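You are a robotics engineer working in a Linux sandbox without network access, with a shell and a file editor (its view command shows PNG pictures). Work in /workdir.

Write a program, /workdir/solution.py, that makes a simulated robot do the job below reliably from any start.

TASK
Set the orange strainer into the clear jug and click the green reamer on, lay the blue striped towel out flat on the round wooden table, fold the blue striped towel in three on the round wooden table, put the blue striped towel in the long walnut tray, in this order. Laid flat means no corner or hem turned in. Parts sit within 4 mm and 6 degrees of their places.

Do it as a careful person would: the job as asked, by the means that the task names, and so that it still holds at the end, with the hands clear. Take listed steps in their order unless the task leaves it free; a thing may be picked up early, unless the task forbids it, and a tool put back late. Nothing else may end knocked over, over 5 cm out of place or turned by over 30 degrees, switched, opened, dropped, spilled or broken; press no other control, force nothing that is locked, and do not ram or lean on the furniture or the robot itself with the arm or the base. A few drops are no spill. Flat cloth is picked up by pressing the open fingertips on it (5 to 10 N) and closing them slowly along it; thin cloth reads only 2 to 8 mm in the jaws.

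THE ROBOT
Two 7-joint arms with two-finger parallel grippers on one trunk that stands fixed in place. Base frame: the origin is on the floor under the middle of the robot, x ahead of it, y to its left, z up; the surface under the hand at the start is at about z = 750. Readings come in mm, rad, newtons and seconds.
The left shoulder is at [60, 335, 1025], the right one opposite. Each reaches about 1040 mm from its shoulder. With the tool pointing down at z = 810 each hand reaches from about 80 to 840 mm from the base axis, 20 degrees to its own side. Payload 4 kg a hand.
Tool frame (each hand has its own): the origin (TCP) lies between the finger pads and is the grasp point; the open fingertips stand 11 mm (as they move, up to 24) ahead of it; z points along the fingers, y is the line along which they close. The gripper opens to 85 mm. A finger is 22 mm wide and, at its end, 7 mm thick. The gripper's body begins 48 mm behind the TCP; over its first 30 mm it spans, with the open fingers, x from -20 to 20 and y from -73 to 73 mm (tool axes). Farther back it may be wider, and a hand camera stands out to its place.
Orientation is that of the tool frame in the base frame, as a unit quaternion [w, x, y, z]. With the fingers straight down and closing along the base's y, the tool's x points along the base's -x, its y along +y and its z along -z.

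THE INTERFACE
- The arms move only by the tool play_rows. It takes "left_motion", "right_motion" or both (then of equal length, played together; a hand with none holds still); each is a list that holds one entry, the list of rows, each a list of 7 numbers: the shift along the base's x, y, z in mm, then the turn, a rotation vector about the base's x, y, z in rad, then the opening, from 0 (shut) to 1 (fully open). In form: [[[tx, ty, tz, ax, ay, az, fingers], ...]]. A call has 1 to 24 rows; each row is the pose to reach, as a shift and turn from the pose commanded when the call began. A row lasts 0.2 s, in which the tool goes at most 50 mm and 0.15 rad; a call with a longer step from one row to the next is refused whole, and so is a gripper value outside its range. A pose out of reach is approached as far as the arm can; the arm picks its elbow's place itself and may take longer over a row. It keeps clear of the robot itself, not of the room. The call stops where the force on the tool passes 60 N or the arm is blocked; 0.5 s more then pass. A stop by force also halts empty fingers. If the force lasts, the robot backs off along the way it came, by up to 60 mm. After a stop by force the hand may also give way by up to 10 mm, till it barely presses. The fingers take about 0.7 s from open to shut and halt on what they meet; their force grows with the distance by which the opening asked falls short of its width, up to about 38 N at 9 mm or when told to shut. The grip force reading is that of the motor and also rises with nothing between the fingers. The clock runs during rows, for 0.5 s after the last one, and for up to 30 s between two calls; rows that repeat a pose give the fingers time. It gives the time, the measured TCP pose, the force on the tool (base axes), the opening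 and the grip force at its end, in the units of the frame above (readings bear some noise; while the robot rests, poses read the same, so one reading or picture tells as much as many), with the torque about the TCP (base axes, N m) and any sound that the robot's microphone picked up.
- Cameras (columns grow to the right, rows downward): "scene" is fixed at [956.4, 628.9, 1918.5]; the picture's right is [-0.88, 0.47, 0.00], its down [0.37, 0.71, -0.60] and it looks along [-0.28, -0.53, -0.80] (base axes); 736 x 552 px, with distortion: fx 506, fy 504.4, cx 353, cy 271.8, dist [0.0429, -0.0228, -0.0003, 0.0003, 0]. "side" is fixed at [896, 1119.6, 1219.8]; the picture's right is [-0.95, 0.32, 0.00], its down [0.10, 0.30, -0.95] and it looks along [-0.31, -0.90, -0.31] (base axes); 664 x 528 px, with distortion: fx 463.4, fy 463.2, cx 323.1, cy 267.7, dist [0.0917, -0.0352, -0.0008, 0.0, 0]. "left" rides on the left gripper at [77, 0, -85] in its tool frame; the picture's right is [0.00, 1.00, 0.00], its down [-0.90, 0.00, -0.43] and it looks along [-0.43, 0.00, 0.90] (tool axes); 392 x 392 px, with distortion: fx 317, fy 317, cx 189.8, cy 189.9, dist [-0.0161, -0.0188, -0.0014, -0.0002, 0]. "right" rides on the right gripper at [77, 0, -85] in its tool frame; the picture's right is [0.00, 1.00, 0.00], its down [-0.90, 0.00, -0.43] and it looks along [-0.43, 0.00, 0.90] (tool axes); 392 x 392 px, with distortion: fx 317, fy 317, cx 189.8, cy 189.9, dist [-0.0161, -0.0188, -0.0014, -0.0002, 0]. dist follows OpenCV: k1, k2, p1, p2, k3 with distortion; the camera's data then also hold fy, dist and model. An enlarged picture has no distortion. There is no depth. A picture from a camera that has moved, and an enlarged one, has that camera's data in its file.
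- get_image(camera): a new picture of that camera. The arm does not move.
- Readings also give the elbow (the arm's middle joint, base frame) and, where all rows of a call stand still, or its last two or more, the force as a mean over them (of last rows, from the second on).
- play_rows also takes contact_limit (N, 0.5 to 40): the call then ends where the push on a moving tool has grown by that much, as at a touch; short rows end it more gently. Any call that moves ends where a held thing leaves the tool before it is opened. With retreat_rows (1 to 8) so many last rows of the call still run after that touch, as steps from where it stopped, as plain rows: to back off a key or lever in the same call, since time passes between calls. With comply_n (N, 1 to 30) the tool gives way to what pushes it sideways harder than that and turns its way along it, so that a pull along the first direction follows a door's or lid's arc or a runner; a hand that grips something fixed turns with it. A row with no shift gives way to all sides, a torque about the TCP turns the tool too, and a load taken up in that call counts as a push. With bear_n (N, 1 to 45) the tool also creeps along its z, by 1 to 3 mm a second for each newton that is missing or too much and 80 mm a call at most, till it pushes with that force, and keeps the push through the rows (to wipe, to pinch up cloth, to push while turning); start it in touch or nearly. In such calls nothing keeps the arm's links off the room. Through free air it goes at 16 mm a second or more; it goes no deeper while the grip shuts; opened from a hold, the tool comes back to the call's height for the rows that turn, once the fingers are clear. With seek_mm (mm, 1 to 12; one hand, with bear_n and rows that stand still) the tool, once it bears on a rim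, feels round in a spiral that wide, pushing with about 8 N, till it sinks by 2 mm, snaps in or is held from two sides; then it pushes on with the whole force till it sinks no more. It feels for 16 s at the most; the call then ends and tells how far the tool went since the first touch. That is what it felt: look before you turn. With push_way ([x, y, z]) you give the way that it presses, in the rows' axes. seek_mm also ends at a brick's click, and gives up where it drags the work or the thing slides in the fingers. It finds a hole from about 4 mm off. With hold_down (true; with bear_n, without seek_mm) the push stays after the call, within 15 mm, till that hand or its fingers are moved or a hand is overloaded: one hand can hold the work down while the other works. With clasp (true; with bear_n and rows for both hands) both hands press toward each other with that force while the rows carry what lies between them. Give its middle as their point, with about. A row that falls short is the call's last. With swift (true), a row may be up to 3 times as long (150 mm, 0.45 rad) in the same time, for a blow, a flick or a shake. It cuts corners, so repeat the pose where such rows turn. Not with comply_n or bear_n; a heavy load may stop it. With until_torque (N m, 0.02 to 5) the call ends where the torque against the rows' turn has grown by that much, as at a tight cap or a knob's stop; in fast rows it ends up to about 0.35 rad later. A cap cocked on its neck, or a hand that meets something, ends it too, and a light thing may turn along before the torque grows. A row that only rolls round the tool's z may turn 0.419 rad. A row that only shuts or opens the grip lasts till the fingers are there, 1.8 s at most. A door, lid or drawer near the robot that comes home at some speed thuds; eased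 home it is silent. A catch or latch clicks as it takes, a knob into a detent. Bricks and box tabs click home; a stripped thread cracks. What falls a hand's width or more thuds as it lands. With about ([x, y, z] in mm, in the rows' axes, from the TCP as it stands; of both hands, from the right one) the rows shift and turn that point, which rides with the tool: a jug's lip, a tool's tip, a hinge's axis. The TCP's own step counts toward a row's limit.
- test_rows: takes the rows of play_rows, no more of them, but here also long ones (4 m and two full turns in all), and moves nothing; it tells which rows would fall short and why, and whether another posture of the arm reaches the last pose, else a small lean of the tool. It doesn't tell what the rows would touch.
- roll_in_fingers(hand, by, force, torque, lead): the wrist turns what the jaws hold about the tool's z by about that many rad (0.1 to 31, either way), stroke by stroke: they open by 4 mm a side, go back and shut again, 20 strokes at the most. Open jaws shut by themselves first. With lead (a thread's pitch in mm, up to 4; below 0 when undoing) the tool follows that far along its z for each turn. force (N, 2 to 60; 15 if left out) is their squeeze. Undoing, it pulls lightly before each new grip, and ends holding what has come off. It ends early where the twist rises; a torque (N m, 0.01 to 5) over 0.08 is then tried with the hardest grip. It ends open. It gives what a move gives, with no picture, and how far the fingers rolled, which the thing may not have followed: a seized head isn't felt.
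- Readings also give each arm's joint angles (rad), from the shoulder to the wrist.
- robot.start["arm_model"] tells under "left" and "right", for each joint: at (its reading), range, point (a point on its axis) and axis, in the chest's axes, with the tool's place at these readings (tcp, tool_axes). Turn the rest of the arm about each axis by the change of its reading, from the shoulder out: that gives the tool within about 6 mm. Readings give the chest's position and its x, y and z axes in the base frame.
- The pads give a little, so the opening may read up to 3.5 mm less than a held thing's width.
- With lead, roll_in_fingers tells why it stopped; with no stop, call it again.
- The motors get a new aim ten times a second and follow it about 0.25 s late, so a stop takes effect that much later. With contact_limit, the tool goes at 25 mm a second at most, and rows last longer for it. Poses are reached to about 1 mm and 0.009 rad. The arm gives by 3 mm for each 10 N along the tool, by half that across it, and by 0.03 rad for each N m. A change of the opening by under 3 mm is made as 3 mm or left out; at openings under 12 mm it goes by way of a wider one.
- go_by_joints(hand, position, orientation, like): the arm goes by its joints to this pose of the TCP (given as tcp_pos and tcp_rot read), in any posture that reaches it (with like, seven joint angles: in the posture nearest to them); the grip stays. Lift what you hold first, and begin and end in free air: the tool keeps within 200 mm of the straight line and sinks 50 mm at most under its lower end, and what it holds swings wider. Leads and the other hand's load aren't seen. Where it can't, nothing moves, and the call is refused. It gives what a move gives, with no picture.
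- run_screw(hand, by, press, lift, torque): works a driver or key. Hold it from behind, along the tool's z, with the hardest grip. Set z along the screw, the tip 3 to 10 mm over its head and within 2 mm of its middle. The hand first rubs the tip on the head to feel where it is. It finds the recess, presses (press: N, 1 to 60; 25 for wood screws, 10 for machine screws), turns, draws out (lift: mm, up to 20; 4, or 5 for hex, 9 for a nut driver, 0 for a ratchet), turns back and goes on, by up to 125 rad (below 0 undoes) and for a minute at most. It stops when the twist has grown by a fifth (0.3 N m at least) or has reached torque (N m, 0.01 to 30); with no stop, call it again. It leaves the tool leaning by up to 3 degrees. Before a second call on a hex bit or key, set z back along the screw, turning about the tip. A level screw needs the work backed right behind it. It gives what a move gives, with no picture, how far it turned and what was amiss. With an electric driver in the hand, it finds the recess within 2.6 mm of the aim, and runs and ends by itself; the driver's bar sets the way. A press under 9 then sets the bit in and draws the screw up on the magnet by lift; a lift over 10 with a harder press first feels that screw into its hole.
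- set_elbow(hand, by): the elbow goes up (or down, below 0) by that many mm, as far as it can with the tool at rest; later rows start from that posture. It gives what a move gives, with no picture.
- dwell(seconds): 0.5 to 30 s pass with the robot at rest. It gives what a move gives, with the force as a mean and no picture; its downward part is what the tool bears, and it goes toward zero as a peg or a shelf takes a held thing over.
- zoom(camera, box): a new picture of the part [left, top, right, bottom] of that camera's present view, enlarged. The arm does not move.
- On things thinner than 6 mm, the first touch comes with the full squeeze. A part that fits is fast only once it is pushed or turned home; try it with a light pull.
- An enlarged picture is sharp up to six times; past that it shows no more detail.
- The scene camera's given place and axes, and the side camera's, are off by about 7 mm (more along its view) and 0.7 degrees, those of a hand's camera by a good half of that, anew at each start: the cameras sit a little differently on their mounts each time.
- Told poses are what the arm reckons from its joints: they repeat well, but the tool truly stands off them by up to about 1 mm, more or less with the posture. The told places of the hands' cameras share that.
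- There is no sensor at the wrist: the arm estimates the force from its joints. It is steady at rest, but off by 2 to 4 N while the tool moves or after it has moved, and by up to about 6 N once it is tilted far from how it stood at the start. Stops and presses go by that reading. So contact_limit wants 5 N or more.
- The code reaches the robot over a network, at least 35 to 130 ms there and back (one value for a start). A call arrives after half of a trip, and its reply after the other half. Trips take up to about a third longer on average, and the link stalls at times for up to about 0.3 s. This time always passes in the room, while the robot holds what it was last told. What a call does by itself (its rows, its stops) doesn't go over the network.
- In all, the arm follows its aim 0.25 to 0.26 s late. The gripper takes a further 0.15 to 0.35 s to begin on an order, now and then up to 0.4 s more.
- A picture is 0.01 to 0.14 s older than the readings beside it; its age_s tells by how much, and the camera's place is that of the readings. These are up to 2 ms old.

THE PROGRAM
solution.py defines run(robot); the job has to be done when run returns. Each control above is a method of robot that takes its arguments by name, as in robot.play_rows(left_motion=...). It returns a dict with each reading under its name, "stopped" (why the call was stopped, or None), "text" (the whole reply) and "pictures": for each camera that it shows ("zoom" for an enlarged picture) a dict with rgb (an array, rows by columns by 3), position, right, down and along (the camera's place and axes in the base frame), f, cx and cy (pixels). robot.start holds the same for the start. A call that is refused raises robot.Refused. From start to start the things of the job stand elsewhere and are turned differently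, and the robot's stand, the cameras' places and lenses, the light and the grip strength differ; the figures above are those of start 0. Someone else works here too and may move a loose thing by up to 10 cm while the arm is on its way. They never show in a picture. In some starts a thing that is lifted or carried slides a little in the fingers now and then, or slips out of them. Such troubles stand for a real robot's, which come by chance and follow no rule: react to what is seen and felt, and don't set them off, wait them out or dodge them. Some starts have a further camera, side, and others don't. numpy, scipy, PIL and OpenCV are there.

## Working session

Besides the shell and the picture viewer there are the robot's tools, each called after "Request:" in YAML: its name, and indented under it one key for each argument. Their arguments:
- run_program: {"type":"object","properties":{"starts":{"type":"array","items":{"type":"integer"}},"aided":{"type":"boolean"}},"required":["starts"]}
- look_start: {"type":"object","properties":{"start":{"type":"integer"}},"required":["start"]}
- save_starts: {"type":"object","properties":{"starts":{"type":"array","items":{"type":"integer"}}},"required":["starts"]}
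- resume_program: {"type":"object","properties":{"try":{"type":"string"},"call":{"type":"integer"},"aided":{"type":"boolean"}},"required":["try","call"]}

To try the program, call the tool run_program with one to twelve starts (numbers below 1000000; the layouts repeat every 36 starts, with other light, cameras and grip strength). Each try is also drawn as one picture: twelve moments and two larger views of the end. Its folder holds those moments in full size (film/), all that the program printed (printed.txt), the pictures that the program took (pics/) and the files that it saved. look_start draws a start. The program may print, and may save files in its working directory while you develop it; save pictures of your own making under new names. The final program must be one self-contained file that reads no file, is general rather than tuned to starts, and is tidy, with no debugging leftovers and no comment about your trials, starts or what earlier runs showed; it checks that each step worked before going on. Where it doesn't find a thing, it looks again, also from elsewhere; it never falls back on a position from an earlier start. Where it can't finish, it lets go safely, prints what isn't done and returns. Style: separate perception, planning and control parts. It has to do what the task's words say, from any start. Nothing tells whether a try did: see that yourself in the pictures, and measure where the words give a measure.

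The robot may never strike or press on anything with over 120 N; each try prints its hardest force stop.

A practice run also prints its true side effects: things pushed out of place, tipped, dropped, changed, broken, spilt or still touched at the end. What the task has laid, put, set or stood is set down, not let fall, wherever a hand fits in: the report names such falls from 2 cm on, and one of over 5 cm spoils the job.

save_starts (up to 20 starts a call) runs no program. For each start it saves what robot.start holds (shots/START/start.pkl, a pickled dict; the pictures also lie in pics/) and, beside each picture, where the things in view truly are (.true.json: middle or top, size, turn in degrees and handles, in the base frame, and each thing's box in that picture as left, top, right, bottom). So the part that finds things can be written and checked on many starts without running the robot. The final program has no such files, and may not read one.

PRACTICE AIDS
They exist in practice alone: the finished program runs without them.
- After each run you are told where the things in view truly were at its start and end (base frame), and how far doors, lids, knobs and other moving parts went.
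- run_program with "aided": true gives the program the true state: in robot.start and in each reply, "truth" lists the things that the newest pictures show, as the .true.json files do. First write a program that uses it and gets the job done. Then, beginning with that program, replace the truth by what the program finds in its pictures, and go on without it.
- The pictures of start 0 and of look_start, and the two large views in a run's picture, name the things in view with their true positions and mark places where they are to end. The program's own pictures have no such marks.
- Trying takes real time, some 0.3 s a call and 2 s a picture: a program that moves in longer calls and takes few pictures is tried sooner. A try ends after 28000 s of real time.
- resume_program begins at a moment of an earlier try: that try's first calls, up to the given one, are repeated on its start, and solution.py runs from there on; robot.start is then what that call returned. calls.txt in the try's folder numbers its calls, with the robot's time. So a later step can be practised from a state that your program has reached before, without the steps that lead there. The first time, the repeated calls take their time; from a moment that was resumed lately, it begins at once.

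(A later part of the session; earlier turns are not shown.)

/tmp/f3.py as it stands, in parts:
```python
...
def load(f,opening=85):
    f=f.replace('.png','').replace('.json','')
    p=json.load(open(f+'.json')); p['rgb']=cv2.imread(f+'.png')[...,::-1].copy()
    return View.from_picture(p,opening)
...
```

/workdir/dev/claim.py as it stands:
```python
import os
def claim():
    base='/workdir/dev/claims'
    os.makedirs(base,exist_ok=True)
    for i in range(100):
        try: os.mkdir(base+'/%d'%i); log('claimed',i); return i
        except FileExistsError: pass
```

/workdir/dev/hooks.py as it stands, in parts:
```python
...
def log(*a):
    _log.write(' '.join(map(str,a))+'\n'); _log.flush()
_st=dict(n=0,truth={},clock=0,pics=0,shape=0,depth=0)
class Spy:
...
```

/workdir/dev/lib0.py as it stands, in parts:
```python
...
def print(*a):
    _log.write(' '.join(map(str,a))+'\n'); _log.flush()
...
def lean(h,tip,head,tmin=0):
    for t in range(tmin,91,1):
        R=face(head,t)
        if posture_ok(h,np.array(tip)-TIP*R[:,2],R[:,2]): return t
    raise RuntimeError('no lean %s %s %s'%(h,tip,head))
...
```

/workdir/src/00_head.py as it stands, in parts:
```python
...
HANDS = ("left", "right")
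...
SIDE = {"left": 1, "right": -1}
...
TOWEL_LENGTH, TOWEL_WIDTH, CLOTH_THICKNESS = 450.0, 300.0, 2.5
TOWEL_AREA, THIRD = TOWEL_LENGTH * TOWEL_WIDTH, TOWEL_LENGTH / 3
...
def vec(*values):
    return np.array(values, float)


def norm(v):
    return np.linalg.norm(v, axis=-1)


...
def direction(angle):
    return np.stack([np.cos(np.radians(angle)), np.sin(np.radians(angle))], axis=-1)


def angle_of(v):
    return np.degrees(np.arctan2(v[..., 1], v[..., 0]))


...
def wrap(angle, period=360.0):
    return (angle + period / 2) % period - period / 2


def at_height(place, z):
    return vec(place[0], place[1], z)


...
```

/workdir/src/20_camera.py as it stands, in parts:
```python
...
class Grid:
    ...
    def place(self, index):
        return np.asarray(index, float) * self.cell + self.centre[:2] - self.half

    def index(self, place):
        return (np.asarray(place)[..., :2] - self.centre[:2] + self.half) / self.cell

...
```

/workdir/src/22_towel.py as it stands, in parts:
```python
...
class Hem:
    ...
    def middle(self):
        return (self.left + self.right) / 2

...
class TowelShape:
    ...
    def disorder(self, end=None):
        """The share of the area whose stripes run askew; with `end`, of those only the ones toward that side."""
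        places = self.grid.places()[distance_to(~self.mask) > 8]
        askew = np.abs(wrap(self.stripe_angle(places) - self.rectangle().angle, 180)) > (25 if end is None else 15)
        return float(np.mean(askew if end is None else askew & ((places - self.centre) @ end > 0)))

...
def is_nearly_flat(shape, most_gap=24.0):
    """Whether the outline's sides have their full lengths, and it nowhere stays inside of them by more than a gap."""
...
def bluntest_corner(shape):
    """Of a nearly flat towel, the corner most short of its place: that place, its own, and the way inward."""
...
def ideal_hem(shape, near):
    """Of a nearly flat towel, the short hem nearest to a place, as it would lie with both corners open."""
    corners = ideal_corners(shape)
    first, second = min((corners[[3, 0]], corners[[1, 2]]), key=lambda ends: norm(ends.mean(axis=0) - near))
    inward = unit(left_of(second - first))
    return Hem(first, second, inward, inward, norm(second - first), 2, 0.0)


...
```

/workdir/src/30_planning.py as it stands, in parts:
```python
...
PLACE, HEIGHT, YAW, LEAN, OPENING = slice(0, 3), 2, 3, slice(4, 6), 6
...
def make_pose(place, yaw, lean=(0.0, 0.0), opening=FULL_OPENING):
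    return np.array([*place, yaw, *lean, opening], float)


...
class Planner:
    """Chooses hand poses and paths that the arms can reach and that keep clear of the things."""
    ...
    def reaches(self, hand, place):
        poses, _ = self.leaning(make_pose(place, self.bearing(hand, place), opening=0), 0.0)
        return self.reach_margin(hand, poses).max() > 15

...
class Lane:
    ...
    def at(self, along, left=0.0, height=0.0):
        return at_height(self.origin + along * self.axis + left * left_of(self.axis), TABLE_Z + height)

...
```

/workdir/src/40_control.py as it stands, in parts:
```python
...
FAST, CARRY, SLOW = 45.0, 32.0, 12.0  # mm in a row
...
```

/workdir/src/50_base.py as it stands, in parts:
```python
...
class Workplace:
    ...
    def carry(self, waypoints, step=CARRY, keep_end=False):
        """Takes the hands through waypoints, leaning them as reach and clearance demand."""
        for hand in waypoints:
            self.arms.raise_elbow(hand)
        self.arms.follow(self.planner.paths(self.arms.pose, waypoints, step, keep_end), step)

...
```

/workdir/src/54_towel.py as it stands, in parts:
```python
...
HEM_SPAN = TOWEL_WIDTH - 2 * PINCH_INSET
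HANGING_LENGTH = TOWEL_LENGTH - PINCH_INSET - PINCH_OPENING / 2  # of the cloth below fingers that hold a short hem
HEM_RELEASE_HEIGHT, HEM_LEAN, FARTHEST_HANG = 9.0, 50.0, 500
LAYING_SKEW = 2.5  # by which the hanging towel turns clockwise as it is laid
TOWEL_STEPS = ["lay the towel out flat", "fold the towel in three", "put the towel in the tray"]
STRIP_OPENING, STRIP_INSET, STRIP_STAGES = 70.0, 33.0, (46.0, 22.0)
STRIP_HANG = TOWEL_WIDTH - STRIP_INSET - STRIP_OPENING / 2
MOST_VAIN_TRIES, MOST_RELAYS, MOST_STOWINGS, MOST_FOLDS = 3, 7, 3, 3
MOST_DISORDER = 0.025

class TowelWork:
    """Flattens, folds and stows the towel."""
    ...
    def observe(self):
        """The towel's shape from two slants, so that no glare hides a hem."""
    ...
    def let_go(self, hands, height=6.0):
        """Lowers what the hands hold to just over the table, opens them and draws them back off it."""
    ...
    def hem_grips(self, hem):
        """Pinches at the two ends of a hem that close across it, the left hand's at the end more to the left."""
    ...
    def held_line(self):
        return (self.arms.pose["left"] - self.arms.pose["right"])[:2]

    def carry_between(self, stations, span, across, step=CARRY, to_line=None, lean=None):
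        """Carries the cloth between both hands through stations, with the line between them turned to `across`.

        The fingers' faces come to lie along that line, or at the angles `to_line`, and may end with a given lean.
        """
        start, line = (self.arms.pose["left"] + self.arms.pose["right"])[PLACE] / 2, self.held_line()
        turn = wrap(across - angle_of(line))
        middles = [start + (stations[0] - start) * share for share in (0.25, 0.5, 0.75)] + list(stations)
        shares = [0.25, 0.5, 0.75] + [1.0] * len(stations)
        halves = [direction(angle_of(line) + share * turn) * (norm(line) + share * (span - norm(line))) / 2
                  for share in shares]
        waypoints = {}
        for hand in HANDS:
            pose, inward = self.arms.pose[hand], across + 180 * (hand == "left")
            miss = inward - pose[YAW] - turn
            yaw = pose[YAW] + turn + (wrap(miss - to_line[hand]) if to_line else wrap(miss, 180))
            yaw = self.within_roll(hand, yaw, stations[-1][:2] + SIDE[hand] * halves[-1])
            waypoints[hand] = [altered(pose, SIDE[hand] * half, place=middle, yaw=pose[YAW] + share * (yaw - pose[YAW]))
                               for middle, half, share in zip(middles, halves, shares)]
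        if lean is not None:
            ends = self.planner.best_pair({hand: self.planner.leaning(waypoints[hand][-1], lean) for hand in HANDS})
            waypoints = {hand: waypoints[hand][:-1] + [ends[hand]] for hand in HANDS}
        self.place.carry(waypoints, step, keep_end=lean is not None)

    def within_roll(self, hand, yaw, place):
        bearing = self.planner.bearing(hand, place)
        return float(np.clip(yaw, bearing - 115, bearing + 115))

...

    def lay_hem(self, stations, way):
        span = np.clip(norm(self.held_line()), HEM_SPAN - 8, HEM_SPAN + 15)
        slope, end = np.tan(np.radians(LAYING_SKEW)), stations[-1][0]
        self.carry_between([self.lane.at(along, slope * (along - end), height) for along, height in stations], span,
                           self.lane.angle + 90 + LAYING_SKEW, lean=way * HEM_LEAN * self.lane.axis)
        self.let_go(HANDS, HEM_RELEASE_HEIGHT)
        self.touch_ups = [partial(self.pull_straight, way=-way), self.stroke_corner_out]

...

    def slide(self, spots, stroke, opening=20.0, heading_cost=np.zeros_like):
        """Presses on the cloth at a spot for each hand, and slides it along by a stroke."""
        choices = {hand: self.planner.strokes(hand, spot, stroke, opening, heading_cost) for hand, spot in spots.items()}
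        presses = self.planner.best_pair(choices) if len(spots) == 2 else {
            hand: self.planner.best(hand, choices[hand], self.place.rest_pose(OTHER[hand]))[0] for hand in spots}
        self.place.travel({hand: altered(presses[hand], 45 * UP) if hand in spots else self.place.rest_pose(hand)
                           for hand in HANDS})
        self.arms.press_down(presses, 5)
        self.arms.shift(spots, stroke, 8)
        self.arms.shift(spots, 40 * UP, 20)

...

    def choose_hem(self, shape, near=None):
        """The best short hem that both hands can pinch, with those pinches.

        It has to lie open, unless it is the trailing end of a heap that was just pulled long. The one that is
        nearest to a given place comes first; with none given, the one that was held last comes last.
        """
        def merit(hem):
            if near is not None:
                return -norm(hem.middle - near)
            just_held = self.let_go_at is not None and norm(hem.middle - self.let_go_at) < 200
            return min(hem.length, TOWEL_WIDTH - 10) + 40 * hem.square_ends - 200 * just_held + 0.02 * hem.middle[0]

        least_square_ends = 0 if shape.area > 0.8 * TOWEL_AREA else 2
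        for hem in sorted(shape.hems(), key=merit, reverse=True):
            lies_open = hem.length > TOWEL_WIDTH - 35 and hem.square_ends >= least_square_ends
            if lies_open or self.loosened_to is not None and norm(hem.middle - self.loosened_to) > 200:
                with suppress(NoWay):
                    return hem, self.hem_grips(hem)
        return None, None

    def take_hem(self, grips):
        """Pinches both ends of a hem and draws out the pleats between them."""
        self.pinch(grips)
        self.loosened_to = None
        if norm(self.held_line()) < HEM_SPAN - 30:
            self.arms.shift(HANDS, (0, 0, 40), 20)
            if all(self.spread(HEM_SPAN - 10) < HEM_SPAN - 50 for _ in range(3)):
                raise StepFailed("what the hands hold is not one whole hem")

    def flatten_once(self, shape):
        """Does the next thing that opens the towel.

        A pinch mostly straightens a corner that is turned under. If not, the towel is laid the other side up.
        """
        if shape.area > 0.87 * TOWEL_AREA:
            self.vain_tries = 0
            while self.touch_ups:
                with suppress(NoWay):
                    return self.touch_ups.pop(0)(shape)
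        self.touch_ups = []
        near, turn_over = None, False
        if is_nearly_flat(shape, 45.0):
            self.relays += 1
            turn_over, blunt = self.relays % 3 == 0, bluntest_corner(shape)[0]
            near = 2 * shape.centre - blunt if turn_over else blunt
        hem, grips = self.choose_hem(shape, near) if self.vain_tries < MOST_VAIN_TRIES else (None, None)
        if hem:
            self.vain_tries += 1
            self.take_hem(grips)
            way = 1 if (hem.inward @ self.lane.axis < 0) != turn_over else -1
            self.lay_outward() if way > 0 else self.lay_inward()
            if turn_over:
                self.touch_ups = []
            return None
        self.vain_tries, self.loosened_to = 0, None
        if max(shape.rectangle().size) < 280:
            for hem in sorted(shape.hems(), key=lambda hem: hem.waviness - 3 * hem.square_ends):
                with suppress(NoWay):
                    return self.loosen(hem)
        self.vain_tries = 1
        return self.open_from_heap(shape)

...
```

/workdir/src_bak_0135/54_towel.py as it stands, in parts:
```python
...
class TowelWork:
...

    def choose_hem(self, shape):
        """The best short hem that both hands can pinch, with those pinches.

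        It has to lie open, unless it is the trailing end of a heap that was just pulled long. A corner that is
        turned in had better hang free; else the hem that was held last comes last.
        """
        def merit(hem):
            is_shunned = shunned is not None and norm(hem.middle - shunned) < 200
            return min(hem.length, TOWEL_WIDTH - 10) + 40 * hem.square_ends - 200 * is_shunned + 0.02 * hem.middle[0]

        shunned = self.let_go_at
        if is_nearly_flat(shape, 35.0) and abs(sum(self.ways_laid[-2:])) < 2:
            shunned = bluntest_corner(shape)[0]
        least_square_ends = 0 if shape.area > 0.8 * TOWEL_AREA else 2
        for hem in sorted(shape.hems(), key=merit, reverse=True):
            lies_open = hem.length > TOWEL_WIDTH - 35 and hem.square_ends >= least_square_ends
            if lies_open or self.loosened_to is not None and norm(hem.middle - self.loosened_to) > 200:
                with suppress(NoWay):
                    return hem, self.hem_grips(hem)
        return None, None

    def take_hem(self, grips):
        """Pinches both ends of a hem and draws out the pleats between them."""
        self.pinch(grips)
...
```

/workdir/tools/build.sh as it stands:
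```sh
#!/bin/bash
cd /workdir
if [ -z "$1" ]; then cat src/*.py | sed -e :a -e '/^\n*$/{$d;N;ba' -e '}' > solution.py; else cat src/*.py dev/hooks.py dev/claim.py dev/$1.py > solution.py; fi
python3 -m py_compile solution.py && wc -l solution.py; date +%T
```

View /workdir/view/e.jpg

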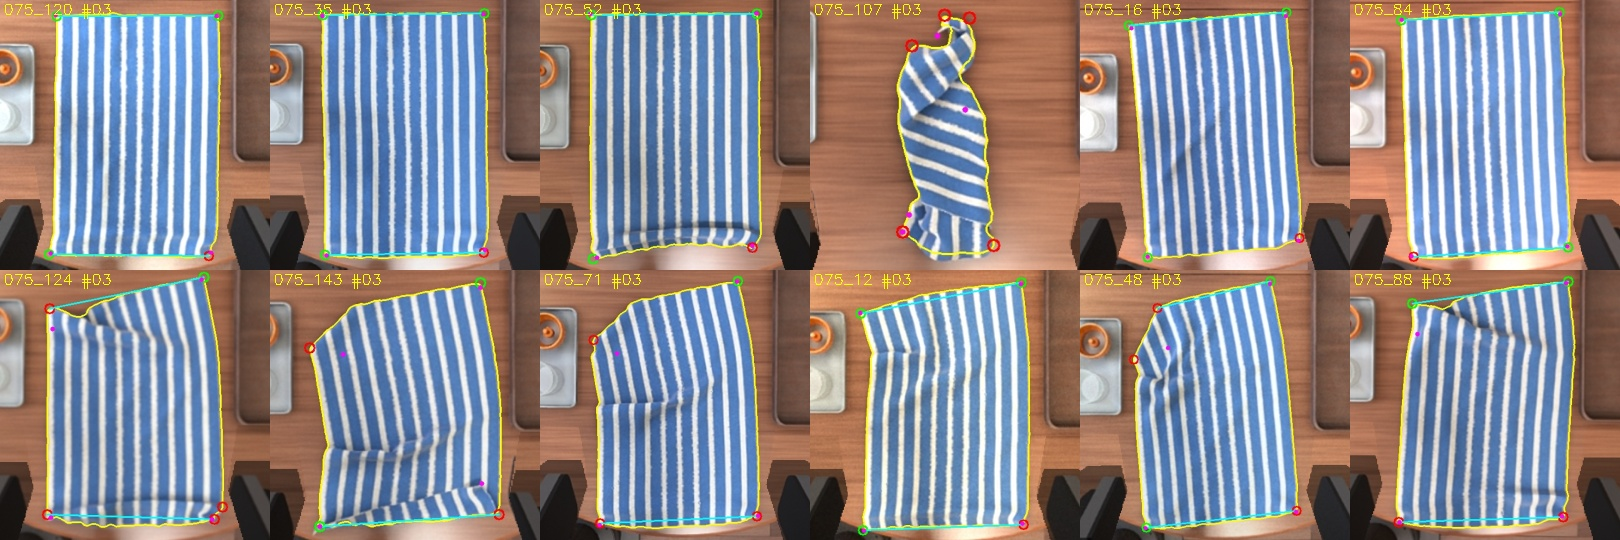

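```bash
cd /workdir; python3 - <<'E'
p='src/54_towel.py'; s=open(p).read()
def rep(a,b):
    global s
    assert s.count(a)==1,(s.count(a),a); s=s.replace(a,b)
rep('''    def carry_between(self, stations, span, across, step=CARRY, to_line=None, lean=None):
        """Carries the cloth between both hands through stations, with the line between them turned to `across`.

        The fingers' faces come to lie along that line, or at the angles `to_line`, and may end with a given lean.
        """
        start, line = (self.arms.pose["left"] + self.arms.pose["right"])[PLACE] / 2, self.held_line()
        turn = wrap(across - angle_of(line))
        middles = [start + (stations[0] - start) * share for share in (0.25, 0.5, 0.75)] + list(stations)
        shares = [0.25, 0.5, 0.75] + [1.0] * len(stations)
        halves = [direction(angle_of(line) + share * turn) * (norm(line) + share * (span - norm(line))) / 2
                  for share in shares]
        waypoints = {}
        for hand in HANDS:
            pose, inward = self.arms.pose[hand], across + 180 * (hand == "left")
            miss = inward - pose[YAW] - turn
            yaw = pose[YAW] + turn + (wrap(miss - to_line[hand]) if to_line else wrap(miss, 180))
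            yaw = self.within_roll(hand, yaw, stations[-1][:2] + SIDE[hand] * halves[-1])
''','''    def carry_between(self, stations, span, across, to_line=None, lean=None, slants=()):
        """Carries the cloth between both hands through stations, with the line between them turned to `across`.

        The fingers' faces come to lie along that line, or at the angles `to_line`, and may end with a given lean.
        At the first stations the line may rise toward the left hand, by the angles `slants`.
        """
        start, line = (self.arms.pose["left"] + self.arms.pose["right"])[PLACE] / 2, self.held_line()
        turn = wrap(across - angle_of(line))
        middles = [start + (stations[0] - start) * share for share in (0.25, 0.5, 0.75)] + list(stations)
        shares = [0.25, 0.5, 0.75] + [1.0] * len(stations)
        halves = [at_height(level * direction(angle_of(line) + share * turn), rise)
                  * (norm(line) + share * (span - norm(line))) / 2
                  for share, (level, rise) in zip(shares, direction(vec(0, 0, 0, *slants, *[0] * len(stations))))]
        waypoints = {}
        for hand in HANDS:
            pose, inward = self.arms.pose[hand], across + 180 * (hand == "left")
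            miss = inward - pose[YAW] - turn
            yaw = pose[YAW] + turn + (wrap(miss - to_line[hand]) if to_line else wrap(miss, 180))
            yaw = self.within_roll(hand, yaw, stations[-1] + SIDE[hand] * halves[-1])
''')
rep("self.place.carry(waypoints, step, keep_end=lean is not None)","self.place.carry(waypoints, keep_end=lean is not None)")
a=s.index("    def lay_hem("); b=s.index("    def slide(")
s=s[:a]+'''    def lay_hem(self, stations, way, slants=()):
        span = np.clip(norm(self.held_line()), HEM_SPAN - 8, HEM_SPAN + 15)
        slope, end = np.tan(np.radians(LAYING_SKEW)), stations[-1][0]
        self.carry_between([self.lane.at(along, left + slope * (along - end), height) for along, left, height in stations],
                           span, self.lane.angle + 90 + LAYING_SKEW, lean=way * HEM_LEAN * self.lane.axis, slants=slants)
        self.let_go(HANDS, HEM_RELEASE_HEIGHT)
        self.touch_ups = [partial(self.pull_straight, way=-way), self.stroke_corner_out, self.stroke_corner_out]

    def lay_outward(self):
        """Hangs the towel from the held short hem over the lane's near end and lays it away from the robot."""
        hang, end = HANGING_LENGTH, HANGING_LENGTH + 42
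        self.lay_hem([(20, 0, hang + 45), (-20, 0, hang + 25), (50, 0, hang - 25), (260, 0, 175), (end - 40, 0, 50),
                      (end, 0, 38)], 1)

    def lay_inward(self):
        """Hangs the towel from the held short hem over the lane's far end and lays it toward the robot.

        One low corner lands first, on a sideways sweep, and then the other; so each trails and is not rolled under.
        """
        hang = HANGING_LENGTH
        far = next(along for along in range(FARTHEST_HANG, 0, -10) if all(self.planner.reaches(
            hand, self.lane.at(along, 100 + SIDE[hand] * HEM_SPAN / 2, hang + 45 - 15 * SIDE[hand])) for hand in HANDS))
        end = np.clip(far - hang - 55, 5, 20)
        self.lay_hem([(far - 60, 60, hang + 55), (far, 100, hang + 45), (far - 55, 40, hang), (far - 110, 35, hang - 45),
                      (far - 280, 9, 175), (end + 40, 0, 50), (end, 0, 38)], -1, [LANDING_SLANT] * 4)

'''+s[b:]
rep("LAYING_SKEW = 2.5  # by which the hanging towel turns clockwise as it is laid\n","LAYING_SKEW = 2.5  # by which the hanging towel turns clockwise as it is laid\nLANDING_SLANT = -6.5\n")
a=s.index("    def choose_hem("); b=s.index("    def take_hem(")
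s=s[:a]+'''    def choose_hem(self, shape):
        """The best short hem that both hands can pinch, with those pinches; the one that was held last comes last.

        It has to lie open, unless it is the trailing end of a heap that was just pulled long. Of a nearly flat
        towel it is the one with the bluntest corner, for a pinch may open a corner that is turned under.
        """
        def merit(hem):
            just_held = self.let_go_at is not None and norm(hem.middle - self.let_go_at) < 200
            return min(hem.length, TOWEL_WIDTH - 10) + 40 * hem.square_ends - 200 * just_held + 0.02 * hem.middle[0]

        hems = sorted(shape.hems(), key=merit, reverse=True)
        if is_nearly_flat(shape, 45.0):
            self.relays += 1
            hems.insert(0, ideal_hem(shape, bluntest_corner(shape)[0]))
        least_square_ends = 0 if shape.area > 0.8 * TOWEL_AREA else 2
        for hem in hems:
            lies_open = hem.length > TOWEL_WIDTH - 35 and hem.square_ends >= least_square_ends
            if lies_open or self.loosened_to is not None and norm(hem.middle - self.loosened_to) > 200:
                with suppress(NoWay):
                    return hem, self.hem_grips(hem)
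        return None, None

'''+s[b:]
a=s.index("    def flatten_once("); b=s.index("        self.vain_tries, self.loosened_to = 0, None")
s=s[:a]+'''    def flatten_once(self, shape):
        """Does the next thing that opens the towel."""
        if shape.area > 0.87 * TOWEL_AREA:
            self.vain_tries = 0
            while self.touch_ups:
                with suppress(NoWay):
                    return self.touch_ups.pop(0)(shape)
        self.touch_ups = []
        hem, grips = self.choose_hem(shape) if self.vain_tries < MOST_VAIN_TRIES else (None, None)
        if hem:
            self.vain_tries += 1
            self.take_hem(grips)
            return self.lay_outward() if hem.inward @ self.lane.axis < 0 else self.lay_inward()
'''+s[b:]
rep("MOST_DISORDER = 0.025","MOST_DISORDER = 0.05")
open(p,'w').write(s)
p='src/22_towel.py'; s=open(p).read()
rep("> (25 if end is None else 15)","> 15")
open(p,'w').write(s)
E
cat tools/tidy.py; cat tools/off.py | head -40
```

```text
import sys; sys.path.insert(0,'/workdir/tools')
from off import *
import pickle
out=[]
for d in sorted(sum([glob.glob('/workdir/runs/%s_*'%b) for b in sys.argv[1:]],[])):
    if not os.path.exists(d+'/log.txt') or not re.search('>> fold|DONE 3',open(d+'/log.txt').read()): continue
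    for pair in right_pairs(d)[::-1][:4]:
        try: S,vs=shape_of(pair)
        except Exception as e: continue
        r=S.rectangle()
        if S.cut.any() or not(0.25<S.area/TOWEL_AREA<0.45) or r.size[1]<255: continue
        inner=distance_to(~S.mask)>8
        a=np.degrees(np.angle(S.stripes[inner]))/2+90; miss=np.abs(wrap(a-r.angle,180))
        im,seen=S.grid.draw(vs[0]); c=S.grid.index(r.centre)
        M=cv2.getRotationMatrix2D((float(c[1]),float(c[0])),-r.angle,1); M[:,2]+=np.array([180,120])-c[::-1]
        t=cv2.warpAffine(np.clip(im,0,255).astype(np.uint8),M,(360,240))[...,::-1].copy()
        out.append(dict(tag=d.split('/')[-1].replace('start','')+':'+os.path.basename(pair[0])[:3],size=r.size,area=S.area,d15=(miss>15).mean(),d25=(miss>25).mean(),seam=S.seam_share(),ratios=S.ratios,im=t))
pickle.dump(out,open('/workdir/view/tidy.pkl','wb')); print(len(out))
# offline: rebuild shapes from saved pictures.  usage: from off import *
import sys,glob,json,re,os
src=''.join(open(f).read() for f in sorted(glob.glob('/workdir/src/*.py')))
exec(src)
np.set_printoptions(precision=1,suppress=True,linewidth=200)
from PIL import Image
def load_view(png,opening=85.):
    j=json.load(open(png[:-4]+'.json')); j['rgb']=np.array(Image.open(png).convert('RGB')); return View.from_picture(j,opening)
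def right_pairs(d,hand='right'):
    fs=[f for f in sorted(glob.glob(d+'/pics/*_%s.png'%hand)) if not f.endswith('000_%s.png'%hand)]
    out=[]; i=0
    while i<len(fs)-1:
        a,b=(int(os.path.basename(f)[:3]) for f in fs[i:i+2])
        if b-a<=3: out.append(fs[i:i+2]); i+=2
        else: i+=1
    return out
FAR=Block(vec(0,2000),(10,10),0,0)
def shape_of(pair):
    vs=[load_view(f) for f in pair]; v=vs[0]; t=v.position+v.axes[2]*(TABLE_Z-v.position[2])/v.axes[2][2]
    return TowelShape(vs,t,752,FAR),vs
def draw(S,views,label=''):
    im,seen=S.grid.draw(views[0]); im2,seen2=S.grid.draw(views[-1]); im[~seen]=im2[~seen]; seen=seen|seen2
    im=(np.clip(im,0,255)*(0.5+0.5*seen[...,None])).astype(np.uint8)
    px=lambda p:tuple(int(round(v)) for v in np.clip(S.grid.index(p),0,900)[::-1])
    for p,c in zip(S.outline,S.cut): cv2.circle(im,px(p),1,(255,0,255) if c else (255,255,0),-1)
    for c in S.corners: cv2.circle(im,px(c.place),8,(0,255,0) if c.hemmed else (255,0,0),2)
    for h in S.hems(): cv2.line(im,px(h.left),px(h.right),(0,255,255),3)
    im=np.ascontiguousarray(im[110:-110,200:-200][::-1,::-1]); cv2.putText(im,label+' '+str([int(h.length) for h in S.hems()]),(5,30),0,0.85,(255,255,0),2)
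    return im[...,::-1]
def sheet(ims,cols,scale,out='/workdir/view/m.png'):
    ims=[cv2.resize(i,None,fx=scale,fy=scale,interpolation=cv2.INTER_AREA) for i in ims]
    while len(ims)%cols: ims.append(np.zeros_like(ims[0]))
    cv2.imwrite(out,np.vstack([np.hstack(ims[i:i+cols]) for i in range(0,len(ims),cols)]))
def table_of(d):
    return None
```

```bash
cd /workdir; sed -i 's/seam=S.seam_share(),ratios=S.ratios,/seam=S.has_seam(),/' tools/tidy.py; timeout 550 python3 tools/tidy.py 057 059 061 066 071; python3 - <<'E'
import pickle,cv2,numpy as np
o=sorted(pickle.load(open('/workdir/view/tidy.pkl','rb')),key=lambda r:-r['d15'])
print([round(r['d15'],3) for r in o])
ims=[]
for r in o[4:34]:
    t=r['im'].copy(); cv2.putText(t,'%s %.3f %.3f%s'%(r['tag'],r['d15'],r['d25'],' S' if r['seam'] else ''),(3,16),0,0.6,(0,255,255),2); ims.append(cv2.resize(t,None,fx=.8,fy=.8,interpolation=cv2.INTER_AREA))
cv2.imwrite('/workdir/view/e.jpg',np.vstack([np.hstack(ims[i:i+5]) for i in range(0,30,5)]))
E
```

```text
85
[np.float64(0.887), np.float64(0.338), np.float64(0.142), np.float64(0.13), np.float64(0.104), np.float64(0.089), np.float64(0.085), np.float64(0.082), np.float64(0.079), np.float64(0.071), np.float64(0.067), np.float64(0.059), np.float64(0.052), np.float64(0.052), np.float64(0.044), np.float64(0.039), np.float64(0.029), np.float64(0.029), np.float64(0.027), np.float64(0.027), np.float64(0.024), np.float64(0.02), np.float64(0.02), np.float64(0.018), np.float64(0.013), np.float64(0.013), np.float64(0.012), np.float64(0.011), np.float64(0.011), np.float64(0.009), np.float64(0.008), np.float64(0.008), np.float64(0.008), np.float64(0.007), np.float64(0.004), np.float64(0.004), np.float64(0.004), np.float64(0.003), np.float64(0.003), np.float64(0.003), np.float64(0.003),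 np.float64(0.002), np.float64(0.002), np.float64(0.002), np.float64(0.001), np.float64(0.001), np.float64(0.001), np.float64(0.001), np.float64(0.001), np.float64(0.001), np.float64(0.001), np.float64(0.001), np.float64(0.001), np.float64(0.0), np.float64(0.0), np.float64(0.0), np.float64(0.0), np.float64(0.0), np.float64(0.0), np.float64(0.0), np.float64(0.0), np.float64(0.0), np.float64(0.0), np.float64(0.0), np.float64(0.0), np.float64(0.0), np.float64(0.0), np.float64(0.0), np.float64(0.0), np.float64(0.0), np.float64(0.0), np.float64(0.0), np.float64(0.0), np.float64(0.0), np.float64(0.0), np.float64(0.0), np.float64(0.0), np.float64(0.0), np.float64(0.0), np.float64(0.0), np.float64(0.0), np.float64(0.0), np.float64(0.0), np.float64(0.0), np.float64(0.0)]
```

View /workdir/view/e.jpg

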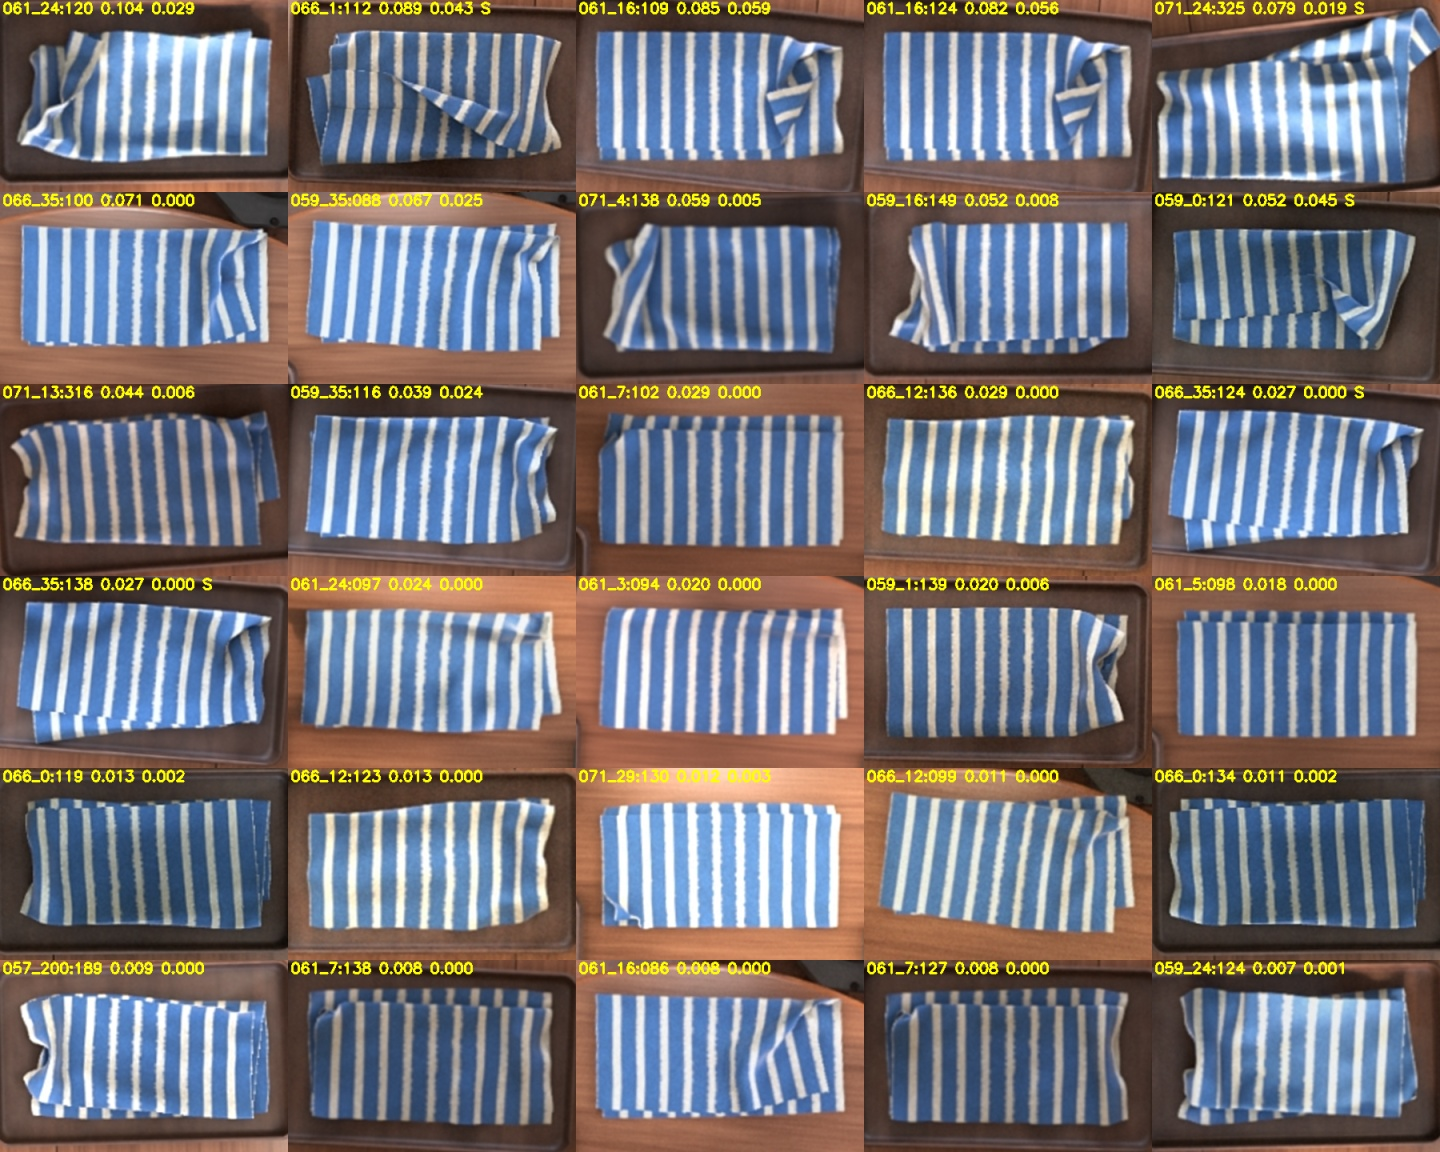

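```bash
cd /workdir; cat > dev/full.py <<'E'
_run=run; _ns=TowelWork.next_step
def _next(self):
    if _st['clock']>800: self.observe(); log('STOP'); return True
    return _ns(self)
TowelWork.next_step=_next
def run(robot):
    _run(Spy(robot)); log('END',_st['clock'])
E
tools/build.sh full; python3 - <<'E'
import sys; sys.path.insert(0,'/workdir/tools')
from off import *
# dry run of the lays against a stand-in for the arms
class A:
    pose={'left':make_pose(vec(520,-250,778),-80,(-10,-30),0),'right':make_pose(vec(520,-500,778),80,(0,0),0)}
class P:
    arms=A(); planner=Planner({'left':vec(60,335,1025),'right':vec(60,-335,1025)}); table_centre=vec(833,-381)
    def carry(s,w,step=32,keep_end=False):
        for h in w: print(h); print(np.array(w[h])[:,:4])
tw=TowelWork(P()); tw.let_go=lambda *a:0; tw.lay_inward(); tw.lay_outward()
E
```

```text
2069 solution.py
04:14:02
left
[[ 596.9 -231.7  886.5  -81.9]
 [ 673.8 -213.4  995.   -83.8]
 [ 750.6 -195.1 1103.5  -85.6]
 [ 827.5 -177.6 1197.7  -87.5]
 [ 887.5 -135.  1187.7  -87.5]
 [ 832.5 -197.4 1142.7  -87.5]
 [ 777.5 -204.8 1097.7  -87.5]
 [ 607.5 -237.4  925.   -87.5]
 [ 447.5 -253.4  800.   -87.5]
 [ 407.5 -255.1  788.   -87.5]]
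right
[[ 599.6 -482.2  886.5   82.3]
 [ 679.2 -464.3  995.    84.7]
 [ 758.9 -446.4 1103.5   87. ]
 [ 838.5 -427.7 1226.3   89.4]
 [ 898.5 -385.1 1216.3   89.4]
 [ 843.5 -447.5 1171.3   89.4]
 [ 788.5 -454.9 1126.3   89.4]
 [ 618.5 -489.1  925.    89.4]
 [ 458.5 -505.1  800.    89.4]
 [ 418.5 -506.9  788.    89.4]]
left
[[ 491.9 -255.9  884.   -81.9]
 [ 463.8 -261.9  990.   -83.8]
 [ 435.6 -267.9 1096.   -85.6]
 [ 407.5 -273.9 1202.   -87.5]
 [ 367.5 -275.6 1182.   -87.5]
 [ 437.5 -272.5 1132.   -87.5]
 [ 647.5 -263.4  925.   -87.5]
 [ 796.5 -256.9  800.   -87.5]
 [ 836.5 -255.1  788.   -87.5]]
right
[[ 494.6 -506.4  884.    83.1]
 [ 469.2 -512.8  990.    86.2]
 [ 443.9 -519.2 1096.    89.4]
 [ 418.5 -525.6 1202.    92.5]
 [ 378.5 -527.4 1182.    92.5]
 [ 448.5 -524.3 1132.    92.5]
 [ 658.5 -515.1  925.    92.5]
 [ 807.5 -508.6  800.    92.5]
 [ 847.5 -506.9  788.    92.5]]
```

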